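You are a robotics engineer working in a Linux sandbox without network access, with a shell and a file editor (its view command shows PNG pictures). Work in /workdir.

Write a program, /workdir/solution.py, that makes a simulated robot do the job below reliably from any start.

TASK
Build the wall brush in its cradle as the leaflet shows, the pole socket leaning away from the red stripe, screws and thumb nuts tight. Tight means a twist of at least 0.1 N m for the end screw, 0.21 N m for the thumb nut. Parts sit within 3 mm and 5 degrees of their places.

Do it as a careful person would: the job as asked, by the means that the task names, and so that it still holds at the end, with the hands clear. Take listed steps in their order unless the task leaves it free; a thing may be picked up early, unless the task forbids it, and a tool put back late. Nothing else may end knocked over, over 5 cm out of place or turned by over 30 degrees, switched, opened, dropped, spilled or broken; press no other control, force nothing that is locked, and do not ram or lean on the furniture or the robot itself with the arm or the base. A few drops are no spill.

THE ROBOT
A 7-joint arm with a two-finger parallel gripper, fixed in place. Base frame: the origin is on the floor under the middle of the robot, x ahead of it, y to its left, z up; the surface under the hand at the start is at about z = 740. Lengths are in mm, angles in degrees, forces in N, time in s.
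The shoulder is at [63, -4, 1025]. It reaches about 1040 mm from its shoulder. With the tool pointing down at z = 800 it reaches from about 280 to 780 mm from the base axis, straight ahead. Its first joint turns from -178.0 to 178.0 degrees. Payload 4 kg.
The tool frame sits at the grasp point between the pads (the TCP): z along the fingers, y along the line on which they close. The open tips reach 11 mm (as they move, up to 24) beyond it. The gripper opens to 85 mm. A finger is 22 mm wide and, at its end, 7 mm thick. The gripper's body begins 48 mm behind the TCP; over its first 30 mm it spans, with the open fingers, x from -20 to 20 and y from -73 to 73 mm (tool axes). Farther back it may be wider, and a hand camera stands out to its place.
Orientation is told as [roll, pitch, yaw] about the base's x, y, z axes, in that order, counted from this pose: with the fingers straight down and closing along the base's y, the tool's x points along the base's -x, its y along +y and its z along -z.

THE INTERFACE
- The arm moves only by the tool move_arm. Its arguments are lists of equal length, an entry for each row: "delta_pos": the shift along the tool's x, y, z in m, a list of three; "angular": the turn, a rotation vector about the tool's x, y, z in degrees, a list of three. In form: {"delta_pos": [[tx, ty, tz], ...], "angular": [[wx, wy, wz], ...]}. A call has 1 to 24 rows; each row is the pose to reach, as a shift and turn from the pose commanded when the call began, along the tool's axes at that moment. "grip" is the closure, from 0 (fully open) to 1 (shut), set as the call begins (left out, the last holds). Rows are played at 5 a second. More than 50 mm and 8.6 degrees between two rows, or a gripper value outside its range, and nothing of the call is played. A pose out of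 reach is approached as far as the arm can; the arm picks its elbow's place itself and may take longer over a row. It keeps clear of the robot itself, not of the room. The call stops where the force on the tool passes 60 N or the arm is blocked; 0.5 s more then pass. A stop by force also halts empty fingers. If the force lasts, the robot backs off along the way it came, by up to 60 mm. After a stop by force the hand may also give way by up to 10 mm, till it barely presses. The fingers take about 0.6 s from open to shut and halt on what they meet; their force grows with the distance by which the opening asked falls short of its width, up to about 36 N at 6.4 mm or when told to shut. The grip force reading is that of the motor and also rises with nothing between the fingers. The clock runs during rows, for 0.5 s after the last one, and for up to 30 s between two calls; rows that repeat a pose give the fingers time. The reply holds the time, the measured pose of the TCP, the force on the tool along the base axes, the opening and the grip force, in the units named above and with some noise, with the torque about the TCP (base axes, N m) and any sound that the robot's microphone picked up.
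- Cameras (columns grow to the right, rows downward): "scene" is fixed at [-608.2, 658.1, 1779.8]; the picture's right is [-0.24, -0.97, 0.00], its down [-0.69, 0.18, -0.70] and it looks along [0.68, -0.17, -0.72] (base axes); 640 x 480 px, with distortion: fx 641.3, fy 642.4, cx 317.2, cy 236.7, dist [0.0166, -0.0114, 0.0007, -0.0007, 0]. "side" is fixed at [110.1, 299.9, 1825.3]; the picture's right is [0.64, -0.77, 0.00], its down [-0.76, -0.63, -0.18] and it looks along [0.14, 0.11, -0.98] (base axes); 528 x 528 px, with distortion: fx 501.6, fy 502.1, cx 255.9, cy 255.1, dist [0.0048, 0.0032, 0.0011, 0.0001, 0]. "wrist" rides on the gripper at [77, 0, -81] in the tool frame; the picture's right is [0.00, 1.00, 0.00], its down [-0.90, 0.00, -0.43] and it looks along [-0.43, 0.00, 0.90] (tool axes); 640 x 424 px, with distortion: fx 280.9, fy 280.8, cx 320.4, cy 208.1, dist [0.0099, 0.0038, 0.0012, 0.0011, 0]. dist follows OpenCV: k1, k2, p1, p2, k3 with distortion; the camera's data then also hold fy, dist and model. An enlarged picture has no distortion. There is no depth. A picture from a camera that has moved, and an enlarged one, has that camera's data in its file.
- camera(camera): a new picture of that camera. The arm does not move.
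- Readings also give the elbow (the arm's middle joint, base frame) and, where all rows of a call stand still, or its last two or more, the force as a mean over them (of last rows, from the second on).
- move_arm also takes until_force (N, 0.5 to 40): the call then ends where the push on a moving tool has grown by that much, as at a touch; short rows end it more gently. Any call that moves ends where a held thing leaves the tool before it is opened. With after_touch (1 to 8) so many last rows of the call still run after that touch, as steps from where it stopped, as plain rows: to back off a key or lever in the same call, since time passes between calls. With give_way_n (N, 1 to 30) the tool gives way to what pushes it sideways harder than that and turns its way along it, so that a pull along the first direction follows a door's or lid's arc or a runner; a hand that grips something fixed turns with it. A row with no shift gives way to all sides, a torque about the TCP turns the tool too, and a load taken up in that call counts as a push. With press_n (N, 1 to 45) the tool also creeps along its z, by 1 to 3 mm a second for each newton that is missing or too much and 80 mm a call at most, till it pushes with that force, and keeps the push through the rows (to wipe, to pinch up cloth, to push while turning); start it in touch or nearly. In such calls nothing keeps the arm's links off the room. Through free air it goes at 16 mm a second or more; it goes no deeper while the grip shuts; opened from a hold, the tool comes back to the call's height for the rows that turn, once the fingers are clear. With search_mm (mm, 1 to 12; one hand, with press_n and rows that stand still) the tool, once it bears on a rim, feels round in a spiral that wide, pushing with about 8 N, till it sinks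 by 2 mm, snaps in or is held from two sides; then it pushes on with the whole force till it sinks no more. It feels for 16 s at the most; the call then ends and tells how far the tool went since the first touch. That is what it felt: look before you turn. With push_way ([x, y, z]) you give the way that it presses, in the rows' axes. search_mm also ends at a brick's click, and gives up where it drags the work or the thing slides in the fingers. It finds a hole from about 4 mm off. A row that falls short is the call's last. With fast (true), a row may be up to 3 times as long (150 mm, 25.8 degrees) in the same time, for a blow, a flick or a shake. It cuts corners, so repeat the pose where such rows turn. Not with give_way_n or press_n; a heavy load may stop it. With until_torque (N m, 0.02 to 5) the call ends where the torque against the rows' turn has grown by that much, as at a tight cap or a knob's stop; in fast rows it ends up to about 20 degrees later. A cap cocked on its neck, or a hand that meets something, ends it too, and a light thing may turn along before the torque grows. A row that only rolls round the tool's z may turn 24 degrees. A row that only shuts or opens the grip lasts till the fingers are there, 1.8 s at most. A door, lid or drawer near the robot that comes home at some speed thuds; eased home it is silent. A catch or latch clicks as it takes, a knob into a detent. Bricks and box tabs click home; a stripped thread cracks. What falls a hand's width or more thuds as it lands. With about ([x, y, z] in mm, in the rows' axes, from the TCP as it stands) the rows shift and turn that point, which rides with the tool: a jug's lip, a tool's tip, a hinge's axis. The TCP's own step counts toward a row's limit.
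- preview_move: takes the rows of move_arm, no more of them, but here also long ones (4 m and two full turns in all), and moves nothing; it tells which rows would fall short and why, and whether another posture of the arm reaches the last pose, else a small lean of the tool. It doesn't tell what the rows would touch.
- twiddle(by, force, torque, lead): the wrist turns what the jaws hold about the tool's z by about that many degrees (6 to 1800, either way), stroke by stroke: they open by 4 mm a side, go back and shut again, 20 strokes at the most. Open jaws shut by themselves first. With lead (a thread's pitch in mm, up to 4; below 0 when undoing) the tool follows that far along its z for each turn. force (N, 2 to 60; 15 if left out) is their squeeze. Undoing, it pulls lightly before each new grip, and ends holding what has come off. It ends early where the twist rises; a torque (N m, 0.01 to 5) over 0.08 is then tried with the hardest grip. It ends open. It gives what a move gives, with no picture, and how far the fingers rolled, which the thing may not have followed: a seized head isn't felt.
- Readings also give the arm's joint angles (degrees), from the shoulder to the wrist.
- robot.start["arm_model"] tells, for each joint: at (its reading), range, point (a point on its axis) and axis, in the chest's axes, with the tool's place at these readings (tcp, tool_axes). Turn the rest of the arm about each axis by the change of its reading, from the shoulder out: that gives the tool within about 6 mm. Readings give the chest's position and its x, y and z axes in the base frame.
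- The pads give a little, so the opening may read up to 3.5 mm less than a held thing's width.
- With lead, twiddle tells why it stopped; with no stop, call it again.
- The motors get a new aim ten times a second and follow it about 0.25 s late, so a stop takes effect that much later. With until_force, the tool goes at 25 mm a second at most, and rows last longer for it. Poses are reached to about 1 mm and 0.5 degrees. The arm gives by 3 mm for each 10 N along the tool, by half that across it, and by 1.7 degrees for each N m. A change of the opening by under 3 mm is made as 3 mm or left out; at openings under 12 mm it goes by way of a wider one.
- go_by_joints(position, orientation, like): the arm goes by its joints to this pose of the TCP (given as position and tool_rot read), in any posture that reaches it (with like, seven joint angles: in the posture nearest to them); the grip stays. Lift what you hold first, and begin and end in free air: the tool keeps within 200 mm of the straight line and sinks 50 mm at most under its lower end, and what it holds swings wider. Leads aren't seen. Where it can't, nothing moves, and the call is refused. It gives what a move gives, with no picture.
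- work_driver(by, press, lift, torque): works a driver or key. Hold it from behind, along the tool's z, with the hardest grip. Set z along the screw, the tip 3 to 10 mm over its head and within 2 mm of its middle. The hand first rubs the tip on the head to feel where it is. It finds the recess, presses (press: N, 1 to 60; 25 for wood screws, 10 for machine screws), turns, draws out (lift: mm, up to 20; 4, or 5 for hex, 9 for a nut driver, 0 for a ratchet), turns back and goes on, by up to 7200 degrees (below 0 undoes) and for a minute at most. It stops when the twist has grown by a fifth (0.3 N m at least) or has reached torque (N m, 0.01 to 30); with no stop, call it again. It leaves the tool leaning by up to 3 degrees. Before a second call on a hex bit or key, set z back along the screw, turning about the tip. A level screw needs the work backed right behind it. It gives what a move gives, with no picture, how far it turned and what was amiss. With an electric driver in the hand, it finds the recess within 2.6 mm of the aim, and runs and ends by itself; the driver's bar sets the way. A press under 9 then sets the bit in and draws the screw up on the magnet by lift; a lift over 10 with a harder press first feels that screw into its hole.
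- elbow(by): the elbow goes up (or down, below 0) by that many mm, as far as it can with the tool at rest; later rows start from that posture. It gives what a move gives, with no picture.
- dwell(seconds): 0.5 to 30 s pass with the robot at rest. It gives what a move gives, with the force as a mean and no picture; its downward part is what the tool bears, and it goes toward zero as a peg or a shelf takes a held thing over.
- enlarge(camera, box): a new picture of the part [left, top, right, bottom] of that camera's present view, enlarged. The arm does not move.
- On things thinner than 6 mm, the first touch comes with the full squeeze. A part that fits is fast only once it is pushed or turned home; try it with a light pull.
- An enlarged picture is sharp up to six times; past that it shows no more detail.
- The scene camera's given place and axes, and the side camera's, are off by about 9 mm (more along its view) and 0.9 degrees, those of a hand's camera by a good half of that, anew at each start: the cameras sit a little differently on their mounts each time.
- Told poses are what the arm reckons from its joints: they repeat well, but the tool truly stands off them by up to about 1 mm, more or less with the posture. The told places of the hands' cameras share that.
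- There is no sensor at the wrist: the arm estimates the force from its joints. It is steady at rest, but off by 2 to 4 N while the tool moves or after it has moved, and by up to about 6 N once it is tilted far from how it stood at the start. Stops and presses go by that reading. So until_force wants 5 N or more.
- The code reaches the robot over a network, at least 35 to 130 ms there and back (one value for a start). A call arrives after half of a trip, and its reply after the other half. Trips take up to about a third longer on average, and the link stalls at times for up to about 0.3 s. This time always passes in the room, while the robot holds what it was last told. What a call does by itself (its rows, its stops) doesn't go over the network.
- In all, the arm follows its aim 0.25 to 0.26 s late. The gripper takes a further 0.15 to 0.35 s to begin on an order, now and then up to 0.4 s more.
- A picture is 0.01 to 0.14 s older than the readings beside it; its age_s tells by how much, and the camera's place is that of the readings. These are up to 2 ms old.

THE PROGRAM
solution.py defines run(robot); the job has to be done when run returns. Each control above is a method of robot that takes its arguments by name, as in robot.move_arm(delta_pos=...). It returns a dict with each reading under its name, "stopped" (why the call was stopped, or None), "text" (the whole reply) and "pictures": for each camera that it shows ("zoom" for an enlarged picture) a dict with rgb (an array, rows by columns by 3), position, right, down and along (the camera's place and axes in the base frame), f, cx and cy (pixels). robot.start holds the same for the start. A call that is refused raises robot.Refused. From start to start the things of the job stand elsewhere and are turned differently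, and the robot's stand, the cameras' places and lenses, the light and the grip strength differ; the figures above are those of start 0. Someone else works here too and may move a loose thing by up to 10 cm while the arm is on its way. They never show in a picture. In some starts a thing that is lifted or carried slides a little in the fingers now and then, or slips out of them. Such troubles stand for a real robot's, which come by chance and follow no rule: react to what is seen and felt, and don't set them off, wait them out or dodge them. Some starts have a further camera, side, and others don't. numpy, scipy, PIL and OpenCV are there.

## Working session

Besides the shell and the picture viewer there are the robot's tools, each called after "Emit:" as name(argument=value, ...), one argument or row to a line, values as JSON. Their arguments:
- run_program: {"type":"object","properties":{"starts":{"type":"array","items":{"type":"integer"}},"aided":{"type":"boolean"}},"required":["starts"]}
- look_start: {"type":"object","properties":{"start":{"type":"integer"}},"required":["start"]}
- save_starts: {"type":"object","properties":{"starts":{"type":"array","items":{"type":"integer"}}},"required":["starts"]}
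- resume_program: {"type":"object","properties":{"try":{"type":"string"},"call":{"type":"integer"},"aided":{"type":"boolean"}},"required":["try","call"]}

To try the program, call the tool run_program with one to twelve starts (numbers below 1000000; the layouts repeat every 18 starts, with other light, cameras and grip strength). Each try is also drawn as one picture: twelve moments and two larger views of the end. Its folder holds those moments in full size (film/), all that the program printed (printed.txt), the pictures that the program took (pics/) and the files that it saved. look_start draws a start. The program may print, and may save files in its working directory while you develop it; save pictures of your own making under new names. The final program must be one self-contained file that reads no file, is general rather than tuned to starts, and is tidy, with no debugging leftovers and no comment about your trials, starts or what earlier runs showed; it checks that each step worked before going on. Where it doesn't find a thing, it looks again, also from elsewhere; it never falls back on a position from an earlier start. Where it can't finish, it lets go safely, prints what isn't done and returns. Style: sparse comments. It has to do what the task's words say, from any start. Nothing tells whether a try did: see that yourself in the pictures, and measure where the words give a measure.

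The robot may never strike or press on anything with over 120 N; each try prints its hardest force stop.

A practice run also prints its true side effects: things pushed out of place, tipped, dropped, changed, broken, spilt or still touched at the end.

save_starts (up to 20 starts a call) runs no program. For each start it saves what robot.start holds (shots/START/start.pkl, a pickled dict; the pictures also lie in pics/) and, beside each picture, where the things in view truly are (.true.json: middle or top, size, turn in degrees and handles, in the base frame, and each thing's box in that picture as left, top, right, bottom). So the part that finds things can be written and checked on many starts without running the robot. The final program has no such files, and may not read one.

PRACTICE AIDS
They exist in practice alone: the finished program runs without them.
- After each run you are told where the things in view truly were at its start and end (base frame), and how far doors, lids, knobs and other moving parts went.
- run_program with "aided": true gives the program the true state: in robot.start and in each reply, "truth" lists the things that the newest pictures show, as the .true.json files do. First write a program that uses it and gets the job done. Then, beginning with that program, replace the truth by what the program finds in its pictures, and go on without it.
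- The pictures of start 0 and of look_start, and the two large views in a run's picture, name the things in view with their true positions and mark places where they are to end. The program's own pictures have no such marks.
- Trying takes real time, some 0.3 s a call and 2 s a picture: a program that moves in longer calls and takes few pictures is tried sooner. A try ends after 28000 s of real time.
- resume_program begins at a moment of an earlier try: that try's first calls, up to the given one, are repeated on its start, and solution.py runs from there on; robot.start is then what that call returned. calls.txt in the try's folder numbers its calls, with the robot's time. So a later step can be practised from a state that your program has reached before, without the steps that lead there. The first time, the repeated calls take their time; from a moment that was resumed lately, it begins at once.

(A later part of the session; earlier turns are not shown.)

```bash
cd /workdir; cat dev/p8_hand.py
```

```text
# ---------------------------------------------------------------- grasps

Grasp = collections.namedtuple('Grasp', 'pose width cost final spare', defaults=[16])
SCREW_SPOTS = [(side + spin, width, along) for side in (0, 180)
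               for spin, width, along in ((0, 11, 22.7), (90, 26, 13), (0, 5.2, 4), (0, 5.2, -2))]


def pinch(width, floor, spin, lean, x=0.0, roll=0.0):
    """The tool's pose in a part's frame, with the lowest corner of the fingers at the height of floor."""
    rise = np.abs(np.sin(np.radians([lean, roll]))) @ [11, width / 2 + 7.5]
    tips = shift(x, 0, floor + rise) @ turn(z=spin) @ turn(x=roll) @ turn(y=lean) @ TOOL_DOWN
    return tips @ shift(z=-fingertip(width))


@functools.lru_cache(None)
def grasps(shape):
    """Ways to hold a part; those that are not final only serve to fetch it nearer."""
    def tilted(lean):
        return abs(lean) * (1 if lean > 0 else 1.6)

    if isinstance(shape, Fallen):
        return list(righting_pinches(shape))
    if shape in (FRAME, BACK):
        return [Grasp(pinch(50, 1 if roll else 2, spin, lean, x, roll), 50,
                      tilted(lean) + abs(x) / 3 + 4 * abs(roll), not roll)
                for spin in (0, 180) for lean in range(-24, 33, 4) for x in (0, -12, 12, -24, 24, -40, 40)
                for roll in (0, -3, 3, -6, 6, -9, 9) if (shape is FRAME or abs(x) < 30) and not (roll and x % 24)]
    if shape is SOCKET:
        return [Grasp(TUBE @ shift(z=66) @ turn(z=spin) @ turn(y=lean) @ TOOL_DOWN, 30,
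                      0.3 * abs(wrap(spin - 90, 180)) + 0.3 * tilted(lean)
                      + 0.5 * slope(TUBE @ turn(z=spin) @ turn(y=lean)), True)
                for spin in range(0, 360, 15) for lean in range(-45, 46, 5)]
    if shape is NUT:
        return [Grasp(pinch(28, 6, spin, lean), 28, tilted(lean), lean == 0)
                for spin in range(0, 360, 15) for lean in (0, 6, 12, 18, 26, 34, -8, -16)]
    if shape is SCREW:
        return [screw_pinch(spin, lean, offset, *spot) for lean in range(-36, 37, 4) for offset in (0, -8.5, 8.5)
                for spin, *spot in SCREW_SPOTS if offset * lean <= 70 and (spot[0] > 6 or not offset)]
    if shape is DRIVER:
        return [Grasp(shift(z=154) @ turn(z=spin) @ TOOL_DOWN, 28, 0, True) for spin in range(0, 360, 60)]
    return [Grasp(pinch(width, floor, spin, lean), width, tilted(lean) + 4 * (floor - 33),
                  width < 40 and -16 <= lean <= 28)
            for spin, width in ((0, 36), (90, 46), (180, 36), (270, 46))
            for lean in range(-28, 41, 4) for floor in (33, 39.5)]


def screw_pinch(spin, lean, offset, width, along):
    """By the head, or else end to end or by the shank; the more the pads lean, the nearer their low corner takes it."""
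    pose, point = pinch(width, 0.6, spin, lean), apply(SCREW_AXIS, [0, 0, along])
    corner = offset or -np.sign(lean) * max(11 - 3 / max(abs(np.sin(np.radians(lean))), 0.1), 0)
    level = pose[:3, 0] * [1, 1, 0]
    pose = shift(*level * (apply(inv(pose), point)[0] - corner) / (level @ level)) @ pose
    final = spin == 180 and width == 11 and -32 <= lean <= -8 and not offset
    return Grasp(pose, width, abs(lean + 20) if final else abs(lean) + 25 * (width != 11) + 2 * abs(offset), final)


def righting_pinches(shape):
    """Pinches on a fallen part; with the final ones the hand clears the table after the part is turned up, too."""
    def at(spot, spin, lean, width):
        return shift(*spot) @ turn(z=spin) @ turn(y=lean) @ TOOL_DOWN @ shift(z=6 - fingertip(width))

    def clear(pose, width):
        return apply(pose, finger_points(width))[:, 2].min() > 0.4 and apply(pose, BODY_POINTS)[:, 2].min() > 9

    for spin, lean in itertools.product((90, 270), range(-64, 65, 4)):
        pose = at(shape.spot, spin, lean, shape.width)
        after = slope(shape.righted @ pose @ TOOL_DOWN)
        final = after < 66 and clear(shape.righted @ pose, shape.width)
        if clear(pose, shape.width):
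            yield Grasp(pose, shape.width, max(abs(lean), after * final) / 2 + 8 * (lean < 0), final)
    for (spot, spin, width), side, lean in itertools.product(shape.handles, (0, 180), range(-40, 49, 8)):
        if clear(pose := at(spot, spin + side, lean, width), width):
            yield Grasp(pose, width, 20 + abs(lean) / 2, False)


def turned(shape, pose):
    """The poses of a part that are as good as this one."""
    if shape is SCREW:
        return [pose @ SCREW_AXIS @ turn(z=angle) @ inv(SCREW_AXIS) for angle in range(0, 360, 10)]
    return [pose @ turn(z=angle) for angle in range(0, 360, shape.period or 15)]


def alike(shape, pose, like):
    return min(turned(shape, pose), key=lambda other: gap(other, like)[1])


def drawn_back(shape, tool):
    """The tool's pose with the fingers clear of the part."""
    return tool @ shift(z=-{SOCKET: 58, DRIVER: 66}.get(shape, 42))


# ---------------------------------------------------------------- taking and putting

class Handler(Bench):
    """Takes things up and puts them down."""

    def room(self, poses, opening, boxes):
        """The fingers' clearance, or that of the body of the hand less a margin."""
        return min(self.arm.clearance(poses, finger_points(opening), boxes).min(),
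                   self.arm.clearance(poses, BODY_POINTS, boxes).min() - 5)

    def pickings(self, thing, pose, choices):
        """Those grasps that the arm can make on the thing at this pose, each with a cost."""
        arm, boxes = self.arm, placed(shift(z=-3 * (thing.shape is SCREW)), self.obstacles(thing, sunk=10))
        tools = np.array([[pose @ grasp.pose, drawn_back(thing.shape, pose @ grasp.pose)] for grasp in choices])
        slack = arm.slack(tools).reshape(-1, 2).min(1)
        out = []
        for i in sorted(np.flatnonzero(slack > 2), key=lambda i: choices[i].cost)[:260]:
            approach = [tools[i, 0], tools[i, 0] @ shift(z=-20), tools[i, 1]]
            for spare in (16, 8, 4):
                room = self.room(approach, choices[i].width + spare, boxes)
                if room > 1:
                    cost = choices[i].cost + 3 * max(8 - room, 0) + max(10 - slack[i], 0) + 2 * (16 - spare)
                    out.append((cost, choices[i]._replace(spare=spare)))
                if not 2 - spare / 2 < room <= 1:
                    break
            if len(out) >= 70:
                break
        return out

    def choose(self, pickings, targets, boxes, limit=160):
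        """The best grasp and target, as (cost, grasp, target), or None."""
        pairs = [(cost, grasp, target) for cost, grasp in pickings for target in targets]
        if not pairs:
            return None
        tools = np.array([target @ grasp.pose for _, grasp, target in pairs])
        slack = np.minimum(self.arm.slack(tools), self.arm.slack(shift(z=45) @ tools))
        costs = np.array([pair[0] for pair in pairs]) + 0.7 * np.maximum(20 - slack, 0)
        best = None
        for i in [i for i in np.argsort(costs) if slack[i] > 3][:limit]:
            if best and costs[i] > best[0]:
                break
            _, grasp, target = pairs[i]
            room = self.room([tools[i], shift(z=45) @ tools[i]], round(grasp.width) + 12, boxes)
            cost = costs[i] + 2 * max(14 - room, 0)
            if room > 2 and (not best or cost < best[0]):
                best = cost, grasp, target
        return best

    def free_places(self, thing, shape):
        """Lists of poses in which the thing, as this shape, can be left within easy reach, the best first."""
        if shape is DRIVER:
            hole = self.loose(TOOL_BLOCK).pose @ DRIVER_HOLE
            yield from ([hole], turned(DRIVER, hole))
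            return
        points = Plan(self.cradle.pose, (460, 260), 20).points(0).reshape(-1, 3)
        boxes, cloud, small = boxes_of(self.others(thing)), skin(shape.boxes, 12), min(shape.radius, 30)
        room = np.min([distance(points + UP * z, boxes) for z in (5, 45, 90)] + [inset(self.outline, points)], 0)
        cost = (np.maximum(small + 50 - room, 0) * 4 + np.abs(norm((points - self.arm.shoulder)[:, :2]) - 560)
                + 0.25 * norm(points - thing.place))
        tried = [np.zeros(3)]
        for point in points[[i for i in np.argsort(cost) if room[i] > small + 12]]:
            poses = [shift(*point) @ turn(z=yaw) for yaw in range(0, 360, 20)] * bool(norm(tried - point).min() > 25)
            poses = [pose for pose in poses if distance(apply(pose, cloud), boxes).min() > 12
                     and inset(self.outline, apply(pose, cloud)).min() > 0]
            if poses:
                tried.append(point)
                yield poses

    def plan(self, thing, targets):
        """A grasp, where to go with it, and whether that is a target or first a place on the table; or None."""
        shape, choices = thing.shape, grasps(thing.shape)
        finals = sorted((grasp for grasp in choices if grasp.final), key=lambda grasp: grasp.cost)
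        if isinstance(shape, Fallen):
            stands = itertools.islice(self.free_places(thing, shape.following), 5)
            targets = [place @ shape.righted for places in stands for place in places]
            beyond = self.obstacles(thing, sunk=16)
        else:
            targets = [target @ inv(shape.rest) for target in targets]
            beneath = [other for other in self.things if other.built and other.shape is not SOCKET]
            beyond = self.obstacles(thing, *([] if shape.kind in (SCREW, DRIVER) else beneath))
        direct = self.choose(self.pickings(thing, thing.pose, finals), targets, beyond)
        note('plan', shape.name, direct and (round(direct[0]), direct[1].spare, untwist(direct[1].pose @ TOOL_DOWN)))  #dev
        pickings = [] if shape is DRIVER or (direct and direct[0] < 60) else self.pickings(thing, thing.pose, choices)
        for places in itertools.islice(self.free_places(thing, shape), 0 if not pickings else 4 if direct else 20):
            options = []
            for place in places:
                first = self.choose(pickings, [place], self.obstacles(thing, sunk=16), 12)
                then = first and self.choose(self.pickings(thing, place, finals[:30]), targets, beyond)
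                if then and (not direct or then[0] < direct[0] - 20):
                    options.append((first[0] + 2 * then[0], first[1], place))
            if options:
                return min(options, key=lambda option: option[0])[1:] + (False,)
        return direct and (direct[1], direct[2], True)

    def take(self, kind, targets):
        """Grips a loose part so that it can go to one of the targets, and returns that target."""
        for _ in range(12):
            target = self.go_for(self.loose(kind), targets)
            if self.held:
                return target
        raise Trouble(f'the {kind.name} could not be taken')

    def go_for(self, thing, targets):
        """Takes the thing, or else does what must come first: finds it anew, fetches it nearer or sets it up."""
        shape, planned, self.sought = thing.shape, thing.pose, thing
        if shape is UPRIGHT:
            return self.topple(thing)
        plan = self.plan(thing, targets)
        if not plan:
            raise Trouble(f'the {shape.name} cannot be reached')
        grasp, target, direct = plan
        if abs(self.arm.asked - grasp.width - grasp.spare) > 1:
            self.arm.grip(grasp.width + grasp.spare)
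        self.travel(drawn_back(shape, planned @ grasp.pose))
        if not self.sight(thing) and not thing.found_again:
            self.search(thing)
        elif np.less(gap(planned, thing.pose), (6, 12)).all():
            self.pick(thing, grasp)
            if direct or shape is not SCREW:
                self.check_hold(fresh=True)
            if not direct:
                self.set_down(target)
            elif isinstance(shape, Fallen):
                thing.shape, self.in_hand = shape.following, self.in_hand @ inv(shape.righted)
                self.set_down(target @ inv(shape.righted))
        return target

    def topple(self, screw):
        """Nudges a screw that stands on its head toward free table, so that it lies down, and finds it again."""
        arm, boxes, choices = self.arm, self.obstacles(screw), []
        for spin, lean in itertools.product(range(0, 360, 15), (0, 12, 24, 36, -12)):
            path = [screw.pose @ pinch(0, 17, spin, lean) @ shift(0, y, z) for y, z in ((-17, -40), (-17, 0), (10, 0))]
            landing = screw.place + 25 * path[0][:3, 1] + 8 * UP
            if arm.slack(path).min() > 2 and self.room(path, 0, boxes) > 1:
                room = min(distance(landing[None], boxes[:-1])[0], 40) + min(inset(self.outline, landing[None])[0], 90)
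                choices.append((room - abs(lean) / 4, path))
        if not choices:
            raise Trouble('the screw on its head cannot be reached')
        above, beside, through = max(choices, key=lambda choice: choice[0])[1]
        arm.grip(0)
        self.travel(above)
        if not arm.line(beside, step=4, until_force=8):
            arm.line(through, step=3, until_force=8)
        arm.line(arm.pose @ shift(z=-40), step=10)
        arm.grip(40)
        self.search(screw)

    def pick(self, thing, grasp):
        arm, goal = self.arm, thing.pose @ grasp.pose
        arm.line(drawn_back(thing.shape, goal) @ shift(z=8))
        if arm.line(goal, step=4, until_force=9):
            raise Trouble(f'the fingers met something at the {thing.shape.name}')
        if gap(arm.pose, goal)[0] > 0.7:
            arm.settle(goal, 0.5)
        arm.grip(0)
        note('pick', thing.shape.name, arm.opening, arm.reply['gripper_force'], arm.force, untwist(inv(goal) @ arm.pose))  #dev
        if not -min(4.5, grasp.width / 5) < arm.opening - grasp.width < (4 if thing.shape.kind is DRIVER else 2):
            arm.grip(grasp.width + grasp.spare)
            raise Trouble(f'the fingers did not close on the {thing.shape.name}')
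        askew = untwist(inv(goal) @ arm.pose) * [1, 0, 1, 0, 1, 0]
        self.held, self.in_hand, arm.load = thing, inv(grasp.pose @ twist(askew)), arm.opening
        rise = 82 if thing.shape is DRIVER else 44 if thing.place[2] > self.level + 5 else 14
        arm.line(arm.within_reach(shift(z=rise) @ arm.pose), step=6)

    def tool_for(self, pose):
        return pose @ inv(self.in_hand)

    def check_hold(self, fresh=False):
        """Measures how the part sits in the fingers."""
        shape = self.held.shape
        if shape is not DRIVER and not isinstance(shape, Fallen):
            pose, mark = self.held_screw() if shape is SCREW else self.held_face(fresh)
            if mark < (0.18 if shape is SCREW else 0.3):
                raise Trouble(f'the {shape.name} is not seen in the fingers')
            self.in_hand = pose

    def held_face(self, fresh):
        """A fresh hold may be off to the side; later the part may have slid down or been pushed askew."""
        shape = self.held.shape
        view = self.view_of(shape, self.arm.pose @ self.in_hand, 8)
        spread = (1.5, 1.5, 0.5, 0.5, 0.5, 1) if fresh else (0.15, 0.15, 3, 0.3, 0.3, 1)
        pose, share = best_of(fit(shape, self.in_hand @ shift(z=-slid), [view], spread, held=True)
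                              for slid in ([0] if fresh else [0, 4, 8]))
        loose, better = fit(shape, self.in_hand, [view], (5, 5, 5, 8, 8, 8), (9, 7, 4, 2, 1, 0.6), held=True)
        note('hold', shape.name, share, untwist(inv(self.in_hand) @ pose), better, untwist(inv(self.in_hand) @ loose), err(shape, self.arm.pose @ pose), show=(view, shape, view.tool @ pose))  #dev
        return (loose, better) if better > share + 0.2 else (pose, share)

    def held_screw(self):
        view = self.eye.look(surround((self.arm.pose @ self.in_hand)[:3, 3], 25))
        pose, mark = snug(SCREW, view.tool @ self.in_hand, view, (1.5, 1.2, 0.5, 0, 1.5, 5))
        note('outline', mark, untwist(inv(view.tool @ self.in_hand) @ pose), err(SCREW, pose), show=(view, SCREW, pose))  #dev
        return inv(view.tool) @ pose, mark

    def gauge_driver(self, spot):
        """Touches a flat spot with the bit to learn how far it reaches."""
        arm = self.arm
        touching = shift(*spot - (arm.pose @ self.in_hand)[:3, 3]) @ arm.pose
        arm.line(shift(z=32) @ touching)
        if not arm.line(shift(z=-30) @ touching, step=1.5, until_force=7):
            raise Trouble('the bit touched nothing')
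        self.in_hand = self.in_hand @ shift(z=spot[2] - (arm.pose @ self.in_hand)[2, 3])
        arm.line(shift(z=24) @ arm.pose)
        self.sight_bit()

    def find_bit(self):
        view = self.eye.look(surround((self.arm.pose @ self.in_hand)[:3, 3], 20))
        bit, mark = snug(BIT, view.tool @ self.in_hand, view, (2.5, 2.5, 0, 0, 0, 12))
        note('bit', mark, untwist(inv(view.tool @ self.in_hand) @ bit), 'tip', (inv(view.tool) @ bit)[:3, 3], err(DRIVER, bit), show=(view, BIT, bit))  #dev
        if mark > 0.32:
            x, y = (inv(view.tool @ self.in_hand) @ bit)[:2, 3]
            lean = np.degrees(np.array([y, -x]) / norm(self.in_hand[:3, 3]))
            self.in_hand = self.in_hand @ shift(x, y) @ turn(*lean)
        return mark > 0.32

    def sight_bit(self):
        """Measures how the screwdriver leans in the fingers; where the bit has swung away, the handle tells how far."""
        if not self.find_bit():
            view = self.eye.look(apply(self.arm.pose @ self.in_hand, lathe((0, 90), (110, 70))))
            solids = [apply(self.in_hand, solid) for solid in DRIVER.solids + [lathe((9, 6), (85, 6))]]
            held = Shape('held screwdriver', 'red', 0, circle(160), solids=solids)
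            pose, mark = snug(held, view.tool, view, (0, 0, 0, 0.5, 12, 0))
            note('handle', mark, untwist(inv(view.tool) @ pose), err(DRIVER, pose @ self.in_hand), show=(view, held, pose))  #dev
            if mark > 0.4:
                self.in_hand = inv(view.tool) @ pose @ self.in_hand
                self.find_bit()

    def lower(self, target, force=8.0):
        """Sinks the part straight onto the target till it bears; returns how far it stays above."""
        arm, goal = self.arm, self.tool_for(target)
        height = arm.pose[2, 3] - goal[2, 3]
        steps = np.r_[np.arange(height - 3, 3, -3), np.arange(min(3, height - 0.5), -4, -0.8)]
        arm.play([shift(z=z) @ goal for z in steps], until_force=force)
        note('lower', self.held.shape.name, str(arm.reply['stopped'])[:30], arm.force, untwist(inv(target) @ arm.pose @ self.in_hand))  #dev
        return arm.pose[2, 3] - goal[2, 3]

    def feel_in(self, target, reach, press=10.0):
        """Feels round for the opening with the part bearing on its rim; returns how far it stays above."""
        arm = self.arm
        arm.play([arm.pose], rest=1, press_n=press, search_mm=reach, push_way=(-arm.pose[2, :3]).tolist())
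        note('feel', arm.reply['text'].replace('\n', ' | ')[:60], arm.reply['stopped'], arm.reply['text'][-300:].replace('\n', ' | '), arm.force, untwist(inv(target) @ arm.pose @ self.in_hand))  #dev
        return arm.pose[2, 3] - self.tool_for(target)[2, 3]

    def seat(self, target, height, within=1.8):
        """Brings the part home from this height above its place."""
        for reach in (3, 5):
            self.arm.settle(self.tool_for(shift(z=height) @ target))
            if self.lower(target) < within or self.feel_in(target, reach) < within:
                return
            self.arm.line(self.tool_for(shift(z=height + 6) @ target), step=8)
            self.check_hold()
        raise Trouble(f'the {self.held.shape.name} did not go home')

    def release(self, pose):
        arm, thing = self.arm, self.held
        thing.pose, thing.found_again, self.held, self.sought = pose, False, None, None
        arm.grip(arm.opening + 12)
        arm.line(arm.within_reach(drawn_back(thing.shape, arm.pose)), step=10)
        return thing

    def set_down(self, place):
        """Puts the screwdriver into its block, or a part on the bare table."""
        if self.held.shape is DRIVER:
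            return self.sheathe(place)
        self.travel(self.arm.within_reach(self.tool_for(shift(z=22) @ place)))
        with contextlib.suppress(Trouble):
            self.check_hold()
        self.arm.line(self.tool_for(shift(z=9) @ place))
        self.lower(place)
        return self.release(place)

    def sheathe(self, place):
        block = self.loose(TOOL_BLOCK)
        self.travel(self.tool_for(shift(z=96) @ place))
        spin = heading(inv(block.pose) @ place)
        if not self.sight(block):
            self.search(block)
            raise Trouble('the tool block has moved')
        self.gauge_driver(apply(block.pose, [20, 0, TOOL_BLOCK.top]))
        place = block.pose @ DRIVER_HOLE @ turn(z=spin)
        self.seat(place, 70, 6)
        driver = self.release(place)
        if not self.sight(driver):
            self.sought = driver
            raise Trouble('the screwdriver does not stand in its block')
        return driver

    def put_away(self):
        thing = self.held
        picking = [(0, Grasp(inv(self.in_hand), self.arm.opening, 0, False))]
        for places in self.free_places(thing, thing.shape):
            choice = self.choose(picking, places, self.obstacles(thing, sunk=16))
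            if choice:
                return self.set_down(choice[2])
        raise Trouble(f'there is no room to put the {thing.shape.name} down')

    def recover(self):
        """Frees the hand after a step that went wrong, and looks again at the part that it was after."""
        arm, thing, self.sought = self.arm, self.held or self.sought, None
        if self.held and arm.load is None:
            self.held, thing.pose = None, shift(*(arm.pose @ self.in_hand)[:2, 3], self.level)
            arm.grip(40)
        else:
            arm.line(arm.within_reach(shift(z=45) @ arm.pose if self.held else arm.pose @ shift(z=-45)), step=8)
        if arm.bumped and self.cradle:
            arm.bumped = False
            self.chart_anew('the way is barred')
        if self.held:
            self.put_away()
        elif thing in self.things and not thing.built:
            self.search(thing)
```

```bash
cd /workdir; cat dev/p7_bench.py; cat dev/p4_parts.py
```

```text
# ---------------------------------------------------------------- looking about

def surround(point, radius):
    return np.asarray(point) + radius * np.r_[np.eye(3)[:2], -np.eye(3)[:2]]


class Bench:
    """Knows what stands where, moves the hand between these things and looks for them."""

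    def __init__(self, robot):
        self.arm = Arm(robot)
        self.eye = Eye(self.arm)
        self.things, self.lost, self.doubts, self.cradle, self.outline = [], [], [], None, None
        self.level, self.unknown = TABLE_TOP, TALLEST
        self.held, self.in_hand, self.sought = None, None, None
        self.arcs = itertools.islice(itertools.cycle(SURVEYS), 7)

    def others(self, *without):
        return [thing for thing in self.things if thing is not self.held and thing not in without]

    def obstacles(self, *without, sunk=0.0):
        return boxes_of(self.others(*without)) + [box(3000, 3000, (0, self.level + self.unknown - sunk))]

    @contextlib.contextmanager
    def wary(self, height):
        """Keeps the hand clear of unknown things of this height."""
        before, self.unknown = self.unknown, height
        try:
            yield
        finally:
            self.unknown = before

    def bulk(self):
        """Points on the hand and on what it holds."""
        points = np.r_[finger_points(round(self.arm.opening)), BODY_POINTS]
        if self.held:
            points = np.r_[points, skin(placed(self.in_hand, self.held.shape.boxes), 14)]
        return points

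    def travel(self, goal):
        self.arm.travel(goal, self.bulk(), self.obstacles())

    def view_of(self, shape, pose, margin=10.0):
        corners = skin(placed(pose, [(centre, half + margin) for centre, half in shape.boxes]), 40)
        return self.eye.look(corners)

    def vantage(self, point, away, skip=0):
        """A free pose from which the camera looks steeply down on the point."""
        arm, sight = self.arm, apply(turn(y=-18), UP)
        outward, now = bearing(point - arm.shoulder), yaw_and_lean(arm.pose)[0]
        choices = []
        for spin, out, side in itertools.product(range(-120, 121, 30), range(0, 50, 8), (-12, 0, 12)):
            yaw, lean = outward - 180 + spin, polar(out, outward) + polar(side, outward + 90)
            pose = tool_pose((0, 0, 0), yaw, lean)
            pose[:3, 3] = point - apply(pose, self.eye.mount[:3, 3] + away * sight)
            slant = np.degrees(np.arccos(-(pose[:3, :3] @ sight)[2]))
            choices.append((slant + 0.3 * norm(lean) + 0.06 * abs(wrap(yaw - now)), pose))
        poses = np.array([pose for _, pose in sorted(choices, key=lambda choice: choice[0])])
        points, boxes = self.bulk(), self.obstacles()
        for back in (0, 70, 140):
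            stands = poses @ shift(*-back * sight)
            free = (pose for pose in stands[arm.slack(stands) > 3] if arm.clearance(pose, points, boxes)[0] > 25)
            for pose in itertools.islice(free, skip, None):
                return pose
        raise Trouble('there is no place to look from')

    def survey(self, radius, side, fine=False):
        """Pictures of the whole table, taken along an arc; a fine survey adds enlarged ones."""
        arm, views = self.arm, []
        bearings = self.middle + np.linspace(-42, 58, 7) * -np.sign(side)
        if abs(wrap(bearing(arm.pose[:3, 3] - arm.shoulder) - bearings[0])) > 50:
            bearings = bearings[::-1]
        for angle in bearings:
            pose = tool_pose([*(arm.shoulder[:2] + polar(radius, angle)), self.level + 340], angle + side)
            self.travel(pose)
            for y in (-300, 300) * fine:
                views.append(self.eye.look(apply(pose, [[-20, y, 340], [160, y, 340], [70, 0, 340]])))
            views.append(self.eye.look(apply(pose, [[160, -350, 340], [160, 350, 340], [-200, 0, 340]])))
        return views

    def get_bearings(self):
        """Finds the cradle, calibrates the camera on its stripe and charts the table."""
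        arm, scene = self.arm, self.arm.robot.start['pictures']['scene']
        rgb, camera = scene['rgb'].astype(float), camera_pose(scene)
        rows, cols = np.nonzero((rgb[..., 2] > 1.5 * rgb[..., 0]) & (rgb[..., 2] > 40))
        rays = np.c_[cols - scene['cx'], rows - scene['cy'], np.full(len(rows), scene['f'])] @ camera[:3, :3].T
        blue = camera[:3, 3] + rays * ((self.level + 15 - camera[2, 3]) / rays[:, 2:]) - arm.shoulder
        blue = blue[norm(blue[:, :2]) < 950]
        self.middle = bearing(np.median(blue, 0) if len(blue) > 50 else arm.pose[:3, 3] - arm.shoulder)
        arm.line(shift(z=max(self.level + 350 - arm.pose[2, 3], 1)) @ arm.pose)
        arm.raise_elbow()
        arm.mend_posture()
        for radius, side in SURVEYS:
            self.things, self.unknown, self.eye.error = [], TALLEST, np.eye(4)
            views = self.survey(radius, side)
            self.eye.balance_on(views)
            plan = Plan(shift(*arm.shoulder[:2], self.level) @ turn(z=self.middle - 90) @ shift(y=560), (600, 380), 3)
            try:
                cradle = find_cradle(plan, views)
                self.things = [Thing(LEAFLET, find_leaflet(cradle, views)),
                               Thing(DRIVER, plan.match(DRIVER, views)[0][1])]
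                self.unknown = 100.0
                cradle = self.calibrate(cradle)
            except Trouble as trouble:
                print(f'{trouble}; looking again')
                continue
            self.cradle, self.level = Thing(CRADLE, cradle, built=True), cradle[2, 3]
            self.things, self.unknown = [self.cradle], 0.0
            self.chart(views, first=True)
            return self.loose(DRIVER)
        raise Trouble('the cradle was not found')

    def calibrate(self, cradle):
        stripe, views = apply(cradle, [0, -34, 8]), []
        facing = bearing(stripe - self.arm.shoulder) - 180
        for spin, x, y, height in [(135, 0, 0, 160), (90, 0, -140, 160), (90, 0, 140, 160), (45, 0, 0, 160),
                                   (0, -110, 0, 130), (-45, 0, 0, 160), (-90, 0, 0, 260), (-135, 0, 0, 160)]:
            pose = tool_pose(stripe, facing + spin) @ shift(-x, -y, -height)
            if self.arm.slack(pose)[0] > 1 and self.arm.clearance(pose, self.bulk(), self.obstacles())[0] > 15:
                self.travel(pose)
                views.append(self.eye.look(apply(cradle, [[x, y, 8] for x in (-125, 125) for y in (-60, 45)])))
        guesses = np.random.default_rng(0).normal(0, [3, 3, 4, 0.3, 0.3, 0, 5, 5, 0, 0, 0, 0.5], (12, 12))
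        (self.eye.error, cradle), share = best_of(fit_stripe(self.eye, views, cradle, guess) for guess in guesses)
        note('calibrated', untwist(self.eye.error), untwist(cradle), share, len(views))  #dev
        if share < 0.88 or len(views) < 4:
            raise Trouble('the stripe was not seen well')
        return cradle

    def count(self, kind):
        return sum(thing.shape.kind is kind for thing in self.things)

    def misses(self, kind, pose):
        """How often this kind of thing was sought here in vain."""
        return sum(lost.shape.kind is kind and norm((lost.pose - pose)[:2, 3]) < 25 for lost in self.lost)

    def chart(self, views, first=False):
        """Replaces what is known of the loose things by what these pictures show."""
        cradle = self.cradle.pose
        self.outline = find_table(cradle, views, self.arm.shoulder)
        self.things = [thing for thing in self.things if thing.built or thing is self.held]
        self.things.append(Thing(LEAFLET, find_leaflet(cradle, views)))
        for fallen, least in [(False, 0.4)] if first else [(False, 0.62), (True, 0.55), (False, 0.4)]:
            for kind in STOCK:
                if kind is DRIVER and not fallen:
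                    self.chart_driver(views, first)
                elif self.count(kind) < STOCK[kind] and kind is not SCREW:
                    self.chart_kind(kind, kind.fallen if fallen else [kind], views, least)
        if self.count(SCREW) < STOCK[SCREW]:
            found = self.chart_kind(SCREW, [SCREW] if first else states(SCREW), views, 0.4)
            self.doubts = [thing.place for mark, thing in found if mark > 0.15 and not self.is_twin(thing)][:4]

    def chart_driver(self, views, first):
        if self.count(TOOL_BLOCK) and not self.count(DRIVER):
            hole = self.loose(TOOL_BLOCK).pose @ DRIVER_HOLE
            if first or not handle_missing(hole, views):
                self.things.append(Thing(DRIVER, hole))

    def chart_kind(self, kind, shapes, views, least):
        plan = Plan(self.cradle.pose @ shift(y=-20), (620, 330), 3 if kind.radius > 20 else 2)
        found = [(mark - 0.15 * self.misses(kind, pose), Thing(shape, pose)) for shape in shapes
                 for mark, pose in spot(shape, plan, views, self.others(), self.outline, STOCK[kind] + 3)]
        found.sort(key=lambda item: -item[0])
        note('chart', kind.name, len(shapes), [round(mark, 2) for mark, _ in found[:5]], *[err(t.shape, t.pose) for _, t in found[:STOCK[kind] - self.count(kind)]])  #dev
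        for mark, thing in found:
            sure = mark > least * (0.6 if kind in (SCREW, REST) else 1)
            if sure and self.count(kind) < STOCK[kind] and not self.is_twin(thing):
                self.things.append(thing)
        return found

    def is_twin(self, thing):
        """Whether a known thing of the same kind is at this place already."""
        return any(norm(other.place - thing.place) < min(thing.shape.radius, 25)
                   for other in self.others() if other.shape.kind is thing.shape.kind)

    def chart_anew(self, reason):
        arc = next(self.arcs, None)
        if not arc:
            raise Trouble(reason)
        with self.wary(200):
            self.chart(self.survey(*arc, fine=True))

    def loose(self, kind):
        """The nearest thing of this kind that is not built in yet; a speck that may be a screw gets a close look."""
        while not (found := [thing for thing in self.things if thing.shape.kind is kind and not thing.built]):
            if kind is not SCREW or not self.doubts:
                self.chart_anew(f'no {kind.name} was found')
            elif screw := self.inspect(SCREW, self.doubts.pop(0), 20):
                self.things.append(screw)
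        return min(found, key=lambda thing: norm(thing.place - self.cradle.place))

    def sight(self, thing):
        """Looks at a loose thing from here; True if it is about where it was thought to be."""
        if thing.shape is DRIVER:
            return self.sight_driver(thing)
        view = self.view_of(thing.shape, thing.pose)
        pose, mark = refine(thing.shape, thing.pose, [view], boxes_of(self.others(thing)))
        note('sight', thing.shape.name, mark, untwist(inv(thing.pose) @ pose), err(thing.shape, pose), show=(view, thing.shape, pose))  #dev
        if mark > 0.45:
            thing.pose = pose
        return mark > 0.45

    def sight_driver(self, driver):
        """Looks at the tool block; True if the screwdriver stands in it."""
        if not self.sight(self.loose(TOOL_BLOCK)):
            return False
        driver.pose = self.loose(TOOL_BLOCK).pose @ DRIVER_HOLE
        view = self.eye.look(apply(driver.pose, lathe((84, 50), (190, 50))))
        pose, share = fit(DRIVER, driver.pose, [view], (1, 1, 1, 1.5, 1.5, 0.02), (8, 5, 2, 1))
        note('standing', share, untwist(inv(driver.pose) @ pose), err(DRIVER, pose), show=(view, DRIVER, pose))  #dev
        return share > 0.25

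    def ranked(self, kind, spotter):
        """What the spotter finds of this kind, upright or fallen, as (mark, thing), best first."""
        usual = None if kind is NUT else kind
        found = [(mark + 0.08 * (shape is usual) - 0.08 * max(self.misses(kind, pose) - 1, 0), Thing(shape, pose))
                 for shape in states(kind) for mark, pose in spotter(shape)]
        found = sorted((item for item in found if not self.is_twin(item[1])), key=lambda item: -item[0])
        note('ranked', spotter.__qualname__.split('.')[1], [(round(mark, 2), states(kind).index(thing.shape), thing.place.round(), round(slope(thing.pose))) for mark, thing in found[:3]], found and err(found[0][1].shape, found[0][1].pose), show=found and (self.eye.last, found[0][1].shape, found[0][1].pose))  #dev
        return found

    def on_table(self, kind, middle, reach, views, count):
        return self.ranked(kind, lambda shape: spot(shape, plan_around(shape, middle, reach), views, self.others(),
                                                    self.outline, count))

    def on_things(self, kind, middle, reach, views):
        return self.ranked(kind, lambda shape: spot_perched(shape, middle, reach, views, self.others(), self.outline))

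    def look_down(self, point, away, radius, unknown, skip=0, aside=0.0):
        """A picture from above, the hand keeping clear of unknown things of this height."""
        with self.wary(unknown):
            self.travel(self.vantage(point + aside * self.cradle.pose[:3, :2].sum(1), away, skip))
        return self.eye.look(surround(point, radius))

    def inspect(self, kind, middle, reach):
        """Looks from two sides for a part within reach of the middle, on the table or resting on other things."""
        size = reach + kind.radius + 25 * (kind is DRIVER)
        if kind in (SCREW, DRIVER, TOOL_BLOCK):
            view = self.look_down(middle, 160 + 1.3 * size, size + 12, 100 if kind is TOOL_BLOCK else 50)
            found = self.on_table(kind, middle, reach, [view], 1)
        else:
            point = middle + UP * reach / 2
            views = [self.look_down(point, 200 + 0.6 * size, size + 12, 70, aside=aside) for aside in (-42, 42)]
            found = self.on_table(kind, middle, reach, views, 2)
            if not found or found[0][0] < 0.75:
                found += self.on_things(kind, middle, reach, views)
        mark, thing = max(found or [(0, None)], key=lambda item: item[0])
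        return thing if mark > (0.45 if kind is SCREW else 0.53) else None

    def perched_screw(self, middle):
        """Looks for a screw on top of the things round the middle, and sideways under the brush."""
        x, y, _ = apply(inv(self.cradle.pose), middle)
        point = apply(self.cradle.pose, [x, np.copysign(max(abs(y), 55), y), 30])
        view = self.look_down(point, 250, 115, 100)
        for score, pose in spot_on_tops(view, self.others())[:3]:
            pose, mark = refine(SCREW, pose, [self.view_of(SCREW, pose, 20)]) if score > 0.33 else (pose, 0)
            note('on top', score, mark, pose[:3, 3], err(SCREW, pose), show=(self.eye.last, SCREW, pose))  #dev
            if score * mark > 0.33 + 0.1 * self.misses(SCREW, pose):
                return Thing(SCREW, pose)
        return None

    def seek(self, kind, middle, skip):
        """Looks over the table round the middle, then closely at the likeliest places."""
        away, unknown = {DRIVER: (440, 200), TOOL_BLOCK: (440, 100)}.get(kind, (340, 100))
        view, tried = self.look_down(middle, away, 140 + kind.radius, unknown, skip), []
        for mark, thing in self.on_table(kind, middle, 145, [view], 4):
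            if mark > 0.85 and not kind.fallen:
                return thing
            place = np.r_[thing.place[:2], self.level]
            likely = mark > (0.28 if kind is SCREW else 0.45)
            if likely and len(tried) < 2 and all(norm(place - old) > 25 for old in tried):
                tried.append(place)
                if found := self.inspect(kind, place, 25):
                    return found
        return None

    def search(self, thing):
        """Looks round the place from which a thing has gone; it is forgotten if it is not there."""
        kind, middle, gone = thing.shape.kind, np.r_[thing.place[:2], self.level], Thing(thing.shape, thing.pose)
        self.things.remove(thing)
        try:
            found = (self.seek(kind, middle, 0)
                     or (self.perched_screw(middle) if kind is SCREW else self.inspect(kind, middle, 90))
                     or self.seek(kind, middle, 9))
        finally:
            self.lost.append(gone)
        if found:
            thing.found_again = found.shape is thing.shape and gap(found.pose, thing.pose)[0] < 3
            thing.shape, thing.pose = found.shape, found.pose
            self.things.append(thing)


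# ---------------------------------------------------------------- the parts

def tinted(rgb, tint):
    """Which colours are of this tint; the table counts as (130, 100, 70)."""
    r, g, b = np.moveaxis(rgb + 1.0, -1, 0)
    grey = (b > 0.69 * r) & (b < 1.15 * r)
    brown = (b > 0.38 * r) & (b < 0.66 * r) & (r < 1.7 * g)
    return {'red': lambda: (r > 2.1 * g) & (r > 45),
            'blue': lambda: (b > 1.25 * r) & (b > 35),
            'yellow': lambda: (b < 0.53 * g) & (g > 55) & (r < 1.8 * g),
            'white': lambda: grey & (g > 118),
            'dark': lambda: grey & (g < 115),
            'grey': lambda: grey,
            'wood': lambda: brown & (g > 122),
            'table': lambda: brown & (g < 135),
            'steel': lambda: np.clip(((g + b) / (r + 7) - 1.25) / 0.35, 0, 1)}[tint]()


def rectangle(length, width, x=0.0, y=0.0):
    return np.array([[1, 1], [-1, 1], [-1, -1], [1, -1]]) * [length / 2, width / 2] + [x, y]


def circle(diameter, x=0.0, y=0.0):
    return polar(diameter / 2, np.arange(0, 360, 15)).T + [x, y]


def lathe(*profile):
    """The corners of a round body, given by pairs of z and diameter."""
    return np.array([[*point, z] for z, diameter in profile for point in circle(diameter)])


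def edge_points(polygon, z, side):
    """Points along the polygon, each followed by the direction that leads off the face."""
    rows = []
    for a, b in zip(polygon, np.roll(polygon, -1, 0)):
        length, along = norm(b - a), unit(b - a)
        steps = [length / 2] if length < 8 else np.linspace(2.5, length - 2.5, int(min(length / 1.8, 45)))
        rows += [[*(a + along * step), z, side * along[1], -side * along[0], 0] for step in steps]
    return np.array(rows)


class Shape:
    """A kind of part: the boxes that it fills, and its tinted top face or else the solids that make its outline."""

    def __init__(self, name, tint, top, outline, holes=(), boxes=None, period=180, veils=(), solids=()):
        self.name, self.kind, self.rest, self.fallen = name, self, np.eye(4), []
        self.tint, self.top, self.patches, self.holes, self.period = tint, top, [outline], list(holes), period
        low, high = outline.min(0), outline.max(0)
        self.boxes = boxes or [box((low[0], high[0]), (low[1], high[1]), (0, top))]
        self.veils, self.solids = list(veils), solids
        self.radius = norm(outline).max()
        self.edges = np.concatenate([edge_points(outline, top, 1)] + [edge_points(hole, top, -1) for hole in holes])


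class Fallen(Shape):
    """A part tipped over about x. Pinched across x at its spot, it is set down in the state that comes next.
    Its handles, each a point with a spin and a width, only serve to fetch it."""

    def __init__(self, kind, rest, solids, spot, width, following=None, veils=()):
        cloud = apply(rest, np.concatenate(solids))
        low, high = cloud.min(0), cloud.max(0)
        rest = shift(*-(low + high)[:2] / 2, -low[2]) @ rest
        solids = [apply(rest, solid) for solid in solids]
        tint = 'grey' if kind.tint in ('white', 'dark') and kind is not NUT else kind.tint
        super().__init__(f'fallen {kind.name}', tint, 0.65 * (high - low)[2], hull(np.concatenate(solids)), (),
                         placed(rest, kind.boxes), 360, placed(rest, veils), solids)
        self.kind, self.rest, self.patches = kind, rest, [hull(solid) for solid in solids]
        self.spot, self.width, self.following = apply(rest, spot), width, following or kind
        self.righted, self.handles = self.following.rest @ inv(rest), []
        kind.fallen.append(self)


SCREW_HOLES, STUDS, WINDOWS = (-136, 136), (-54, 54), (-96, -48, 0, 48, 96)
TABLE_TOP, LEDGE = 740.0, 40.0
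TUBE = shift(z=6) @ turn(x=-25)
TUBE_BOX = placed(TUBE, [box(15, 15, (0, 92))])
STUD_BOXES = [box((x - 4, x + 4), 4, (15, 35)) for x in STUDS]
POST_BOXES = [box((x * 125, x * 159), 34, (0, 49)) for x in (-1, 1)]
BOLT_BOXES = [box((x * 94, x * 106), (y * 30, y * 42), (8, 13)) for x in (-1, 1) for y in (-1, 1)]
BLOCK_BOXES = [box(23, 18, (38, 48)), box(20, 15, (26, 38)), box(18, 13, (0, 26))]
HANDLE_BOX = [box(16, 14, (84, 190))]
BLADE = np.array([[x * half, y, z] for z, half in ((0, 0.9), (6, 3), (9, 3)) for x in (-1, 1) for y in (-0.45, 0.45)])
SCREW_AXIS = shift(-13, 0, 2.3) @ turn(y=82)  # the lying screw's tip, with z toward its head

CRADLE = Shape('cradle', 'red', 8.4, rectangle(170, 18, y=-34), period=360, veils=POST_BOXES,
               boxes=[box(165, 45, (0, 8))] + POST_BOXES + BOLT_BOXES)
FRAME = Shape('frame', 'blue', 12, rectangle(300, 50),
              [rectangle(41, 31, x) for x in WINDOWS] + [circle(6, x) for x in SCREW_HOLES])
BACK = Shape('back', 'blue', 15, rectangle(300, 50), [circle(6.8, x) for x in SCREW_HOLES], veils=STUD_BOXES,
             boxes=[box(150, 25, (0, 15))] + STUD_BOXES)
WHITE = Shape('white block', 'white', 48, rectangle(45.7, 35.7), boxes=BLOCK_BOXES)
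BLACK = Shape('black block', 'dark', 48, rectangle(44.6, 34.7), boxes=BLOCK_BOXES)
YELLOW = Shape('yellow block', 'yellow', 48, rectangle(45.7, 35.7), boxes=BLOCK_BOXES)
SOCKET = Shape('socket', 'white', 7, rectangle(140, 44), [circle(9.6, x) for x in STUDS], period=360,
               veils=TUBE_BOX + [box(19, 21, (6, 24))], boxes=[box(70, 22, (0, 7))] + TUBE_BOX)
SOCKET_SOLIDS = corners(SOCKET.boxes[:1]) + [apply(TUBE, lathe((8, d), (z, d))) for z, d in ((17, 36), (92, 30))]
NUT = Shape('thumb nut', 'dark', 17, circle(27.6), [circle(9)], period=0)
SCREW = Shape('screw', 'steel', 4.5,
              np.array([[8, 2.3], [-13, 2.3], [-13, -2.3], [8, -2.3], [8, -4.6], [12.5, -4.6], [12.5, 4.6], [8, 4.6]]),
              period=360, boxes=placed(SCREW_AXIS, [box(3, 3, (0, 21)), box(5.5, 5.5, (21, 26))]),
              solids=[apply(SCREW_AXIS, lathe((0, 3.6), (2, 5.9), (21, 5.9))),
                      apply(SCREW_AXIS, lathe((21, 10.8), (24.3, 10.8), (26, 8.6)))])
HEAD = Shape('screw head', 'steel', 0, circle(11), period=0, boxes=[box(5.5, 5.5, (-9, 0))], solids=[lathe((0, 8.6))])
UPRIGHT = Shape('screw on its head', 'steel', 5, circle(11), period=0, boxes=[box(5.5, 5.5, (0, 26))],
                solids=[lathe((1.7, 10.8), (5, 10.8)), lathe((5, 5.9), (24, 5.9), (26, 4.4))])
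HEAD.kind, UPRIGHT.kind, SCREW.fallen = SCREW, SCREW, [UPRIGHT]
HOLE = Shape('screw hole', 'blue', 0, circle(11), period=0, solids=[lathe((0, 6.8))])
DRIVER = Shape('screwdriver', 'red', 180, circle(28), period=0, boxes=HANDLE_BOX + [box(3, 3, (0, 84))],
               solids=[lathe((85, 16), (90.4, 24.8), (108.6, 22)),
                       lathe((108.6, 22), (134, 30.4), (175, 30.4), (190, 12))])
BIT = Shape('bit', 'steel', 0, circle(12), veils=[box(4, 4, (28, 90))],
            solids=[BLADE, BLADE[:, [1, 0, 2]], lathe((9, 6), (40, 6))])
TOOL_BLOCK = Shape('tool block', 'wood', 70, rectangle(105, 70), veils=placed(shift(z=6), HANDLE_BOX))
SCREW_BLOCK = Shape('screw block', 'wood', 18, rectangle(80, 36))
REST = Shape('frame rest', 'dark', 12,
             np.array([[85, 9], [-85, 9], [-85, 30], [-95, 30], [-95, -30], [-85, -30], [-85, -9],
                       [85, -9], [85, -30], [95, -30], [95, 30], [85, 30]], float),
             boxes=[box(85, 9, (0, 12)), box((85, 95), 30, (0, 12)), box((-95, -85), 30, (0, 12))])
LEAFLET = Shape('leaflet', 'white', 8, rectangle(420, 14, y=9), period=360,
                boxes=placed(turn(x=-30), [box(218, (-2, 10), (0, 310))]) + [box(218, (0, 195), (0, 6))])


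def top_edges(solid):
    """The edge points of that face of a box, given by its corners, which looks up."""
    top = solid[np.argsort(solid[:, 2])[4:]]
    edges = edge_points(hull(top), 0, 1)
    plane = np.linalg.lstsq(top * [1, 1, 0] + UP, top[:, 2], rcond=None)[0]
    edges[:, 2] = (edges[:, :3] + UP) @ plane
    return edges


def add_fallen_shapes():
    for block in (WHITE, BLACK, YELLOW):
        solids, veils = corners(BLOCK_BOXES, -0.5 if block is BLACK else -0.15), [box(18, 13, (0, 36))]
        on_side = Fallen(block, turn(x=81), solids, (0, 0, 41), 46, veils=veils)
        Fallen(block, turn(x=81) @ turn(z=90), solids, (0, 0, 41), 36, veils=veils)
        Fallen(block, turn(x=180), solids, (0, 0, 35), 46, on_side, veils)
        for shape in block.fallen:
            cap, neck, axis = top_edges(shape.solids[0]), top_edges(shape.solids[1]), shape.rest[:3, 2]
            shape.edges = np.r_[cap[cap[:, 3:] @ axis > -0.5], neck[np.abs(neck[:, 3:] @ axis) < 0.5]]
            shape.solids, shape.top = (), shape.edges[:, 2].min()
            bristles = apply(shape.rest, (0, 0, 13))
            across = [(bristles, 0, 25)] if axis[2] < 0 else [((x, 0, 15), 0, 49) for x in (-9, 0, 9)]
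            shape.handles = [(bristles, 90, shape.width - 11)] + across
    solids = [lathe((5, 27.8), (17, 27.8)), lathe((0, 17.5), (5, 17.5))]
    on_rim = Fallen(NUT, turn(x=90), solids, (0, 0, 14), 28)
    collar_up = Fallen(NUT, turn(x=180), solids, (0, 0, 3.5), 28, on_rim)
    collar_up.solids, collar_up.period = (), 0
    collar_up.edges = np.r_[edge_points(circle(27.6), 12, 1), edge_points(circle(17.5), 17, 1)]
    collar_up.handles = [((0, 0, z), spin, 28) for z in (9, 13) for spin in range(0, 180, 30)]
    on_rim.handles = [((0, 0, z), 0, 17) for z in (14, 19)]
    for tilt in (-70, 116):
        Fallen(SOCKET, turn(x=tilt), SOCKET_SOLIDS, apply(TUBE, (0, 0, 45)), 30)
    lying = Fallen(DRIVER, turn(x=88), DRIVER.solids, (0, 0, 142), 30)
    lying.handles = [(apply(lying.rest, (0, 0, z)), 90, width) for z, width in ((112, 25), (158, 30), (172, 30))]


add_fallen_shapes()
```

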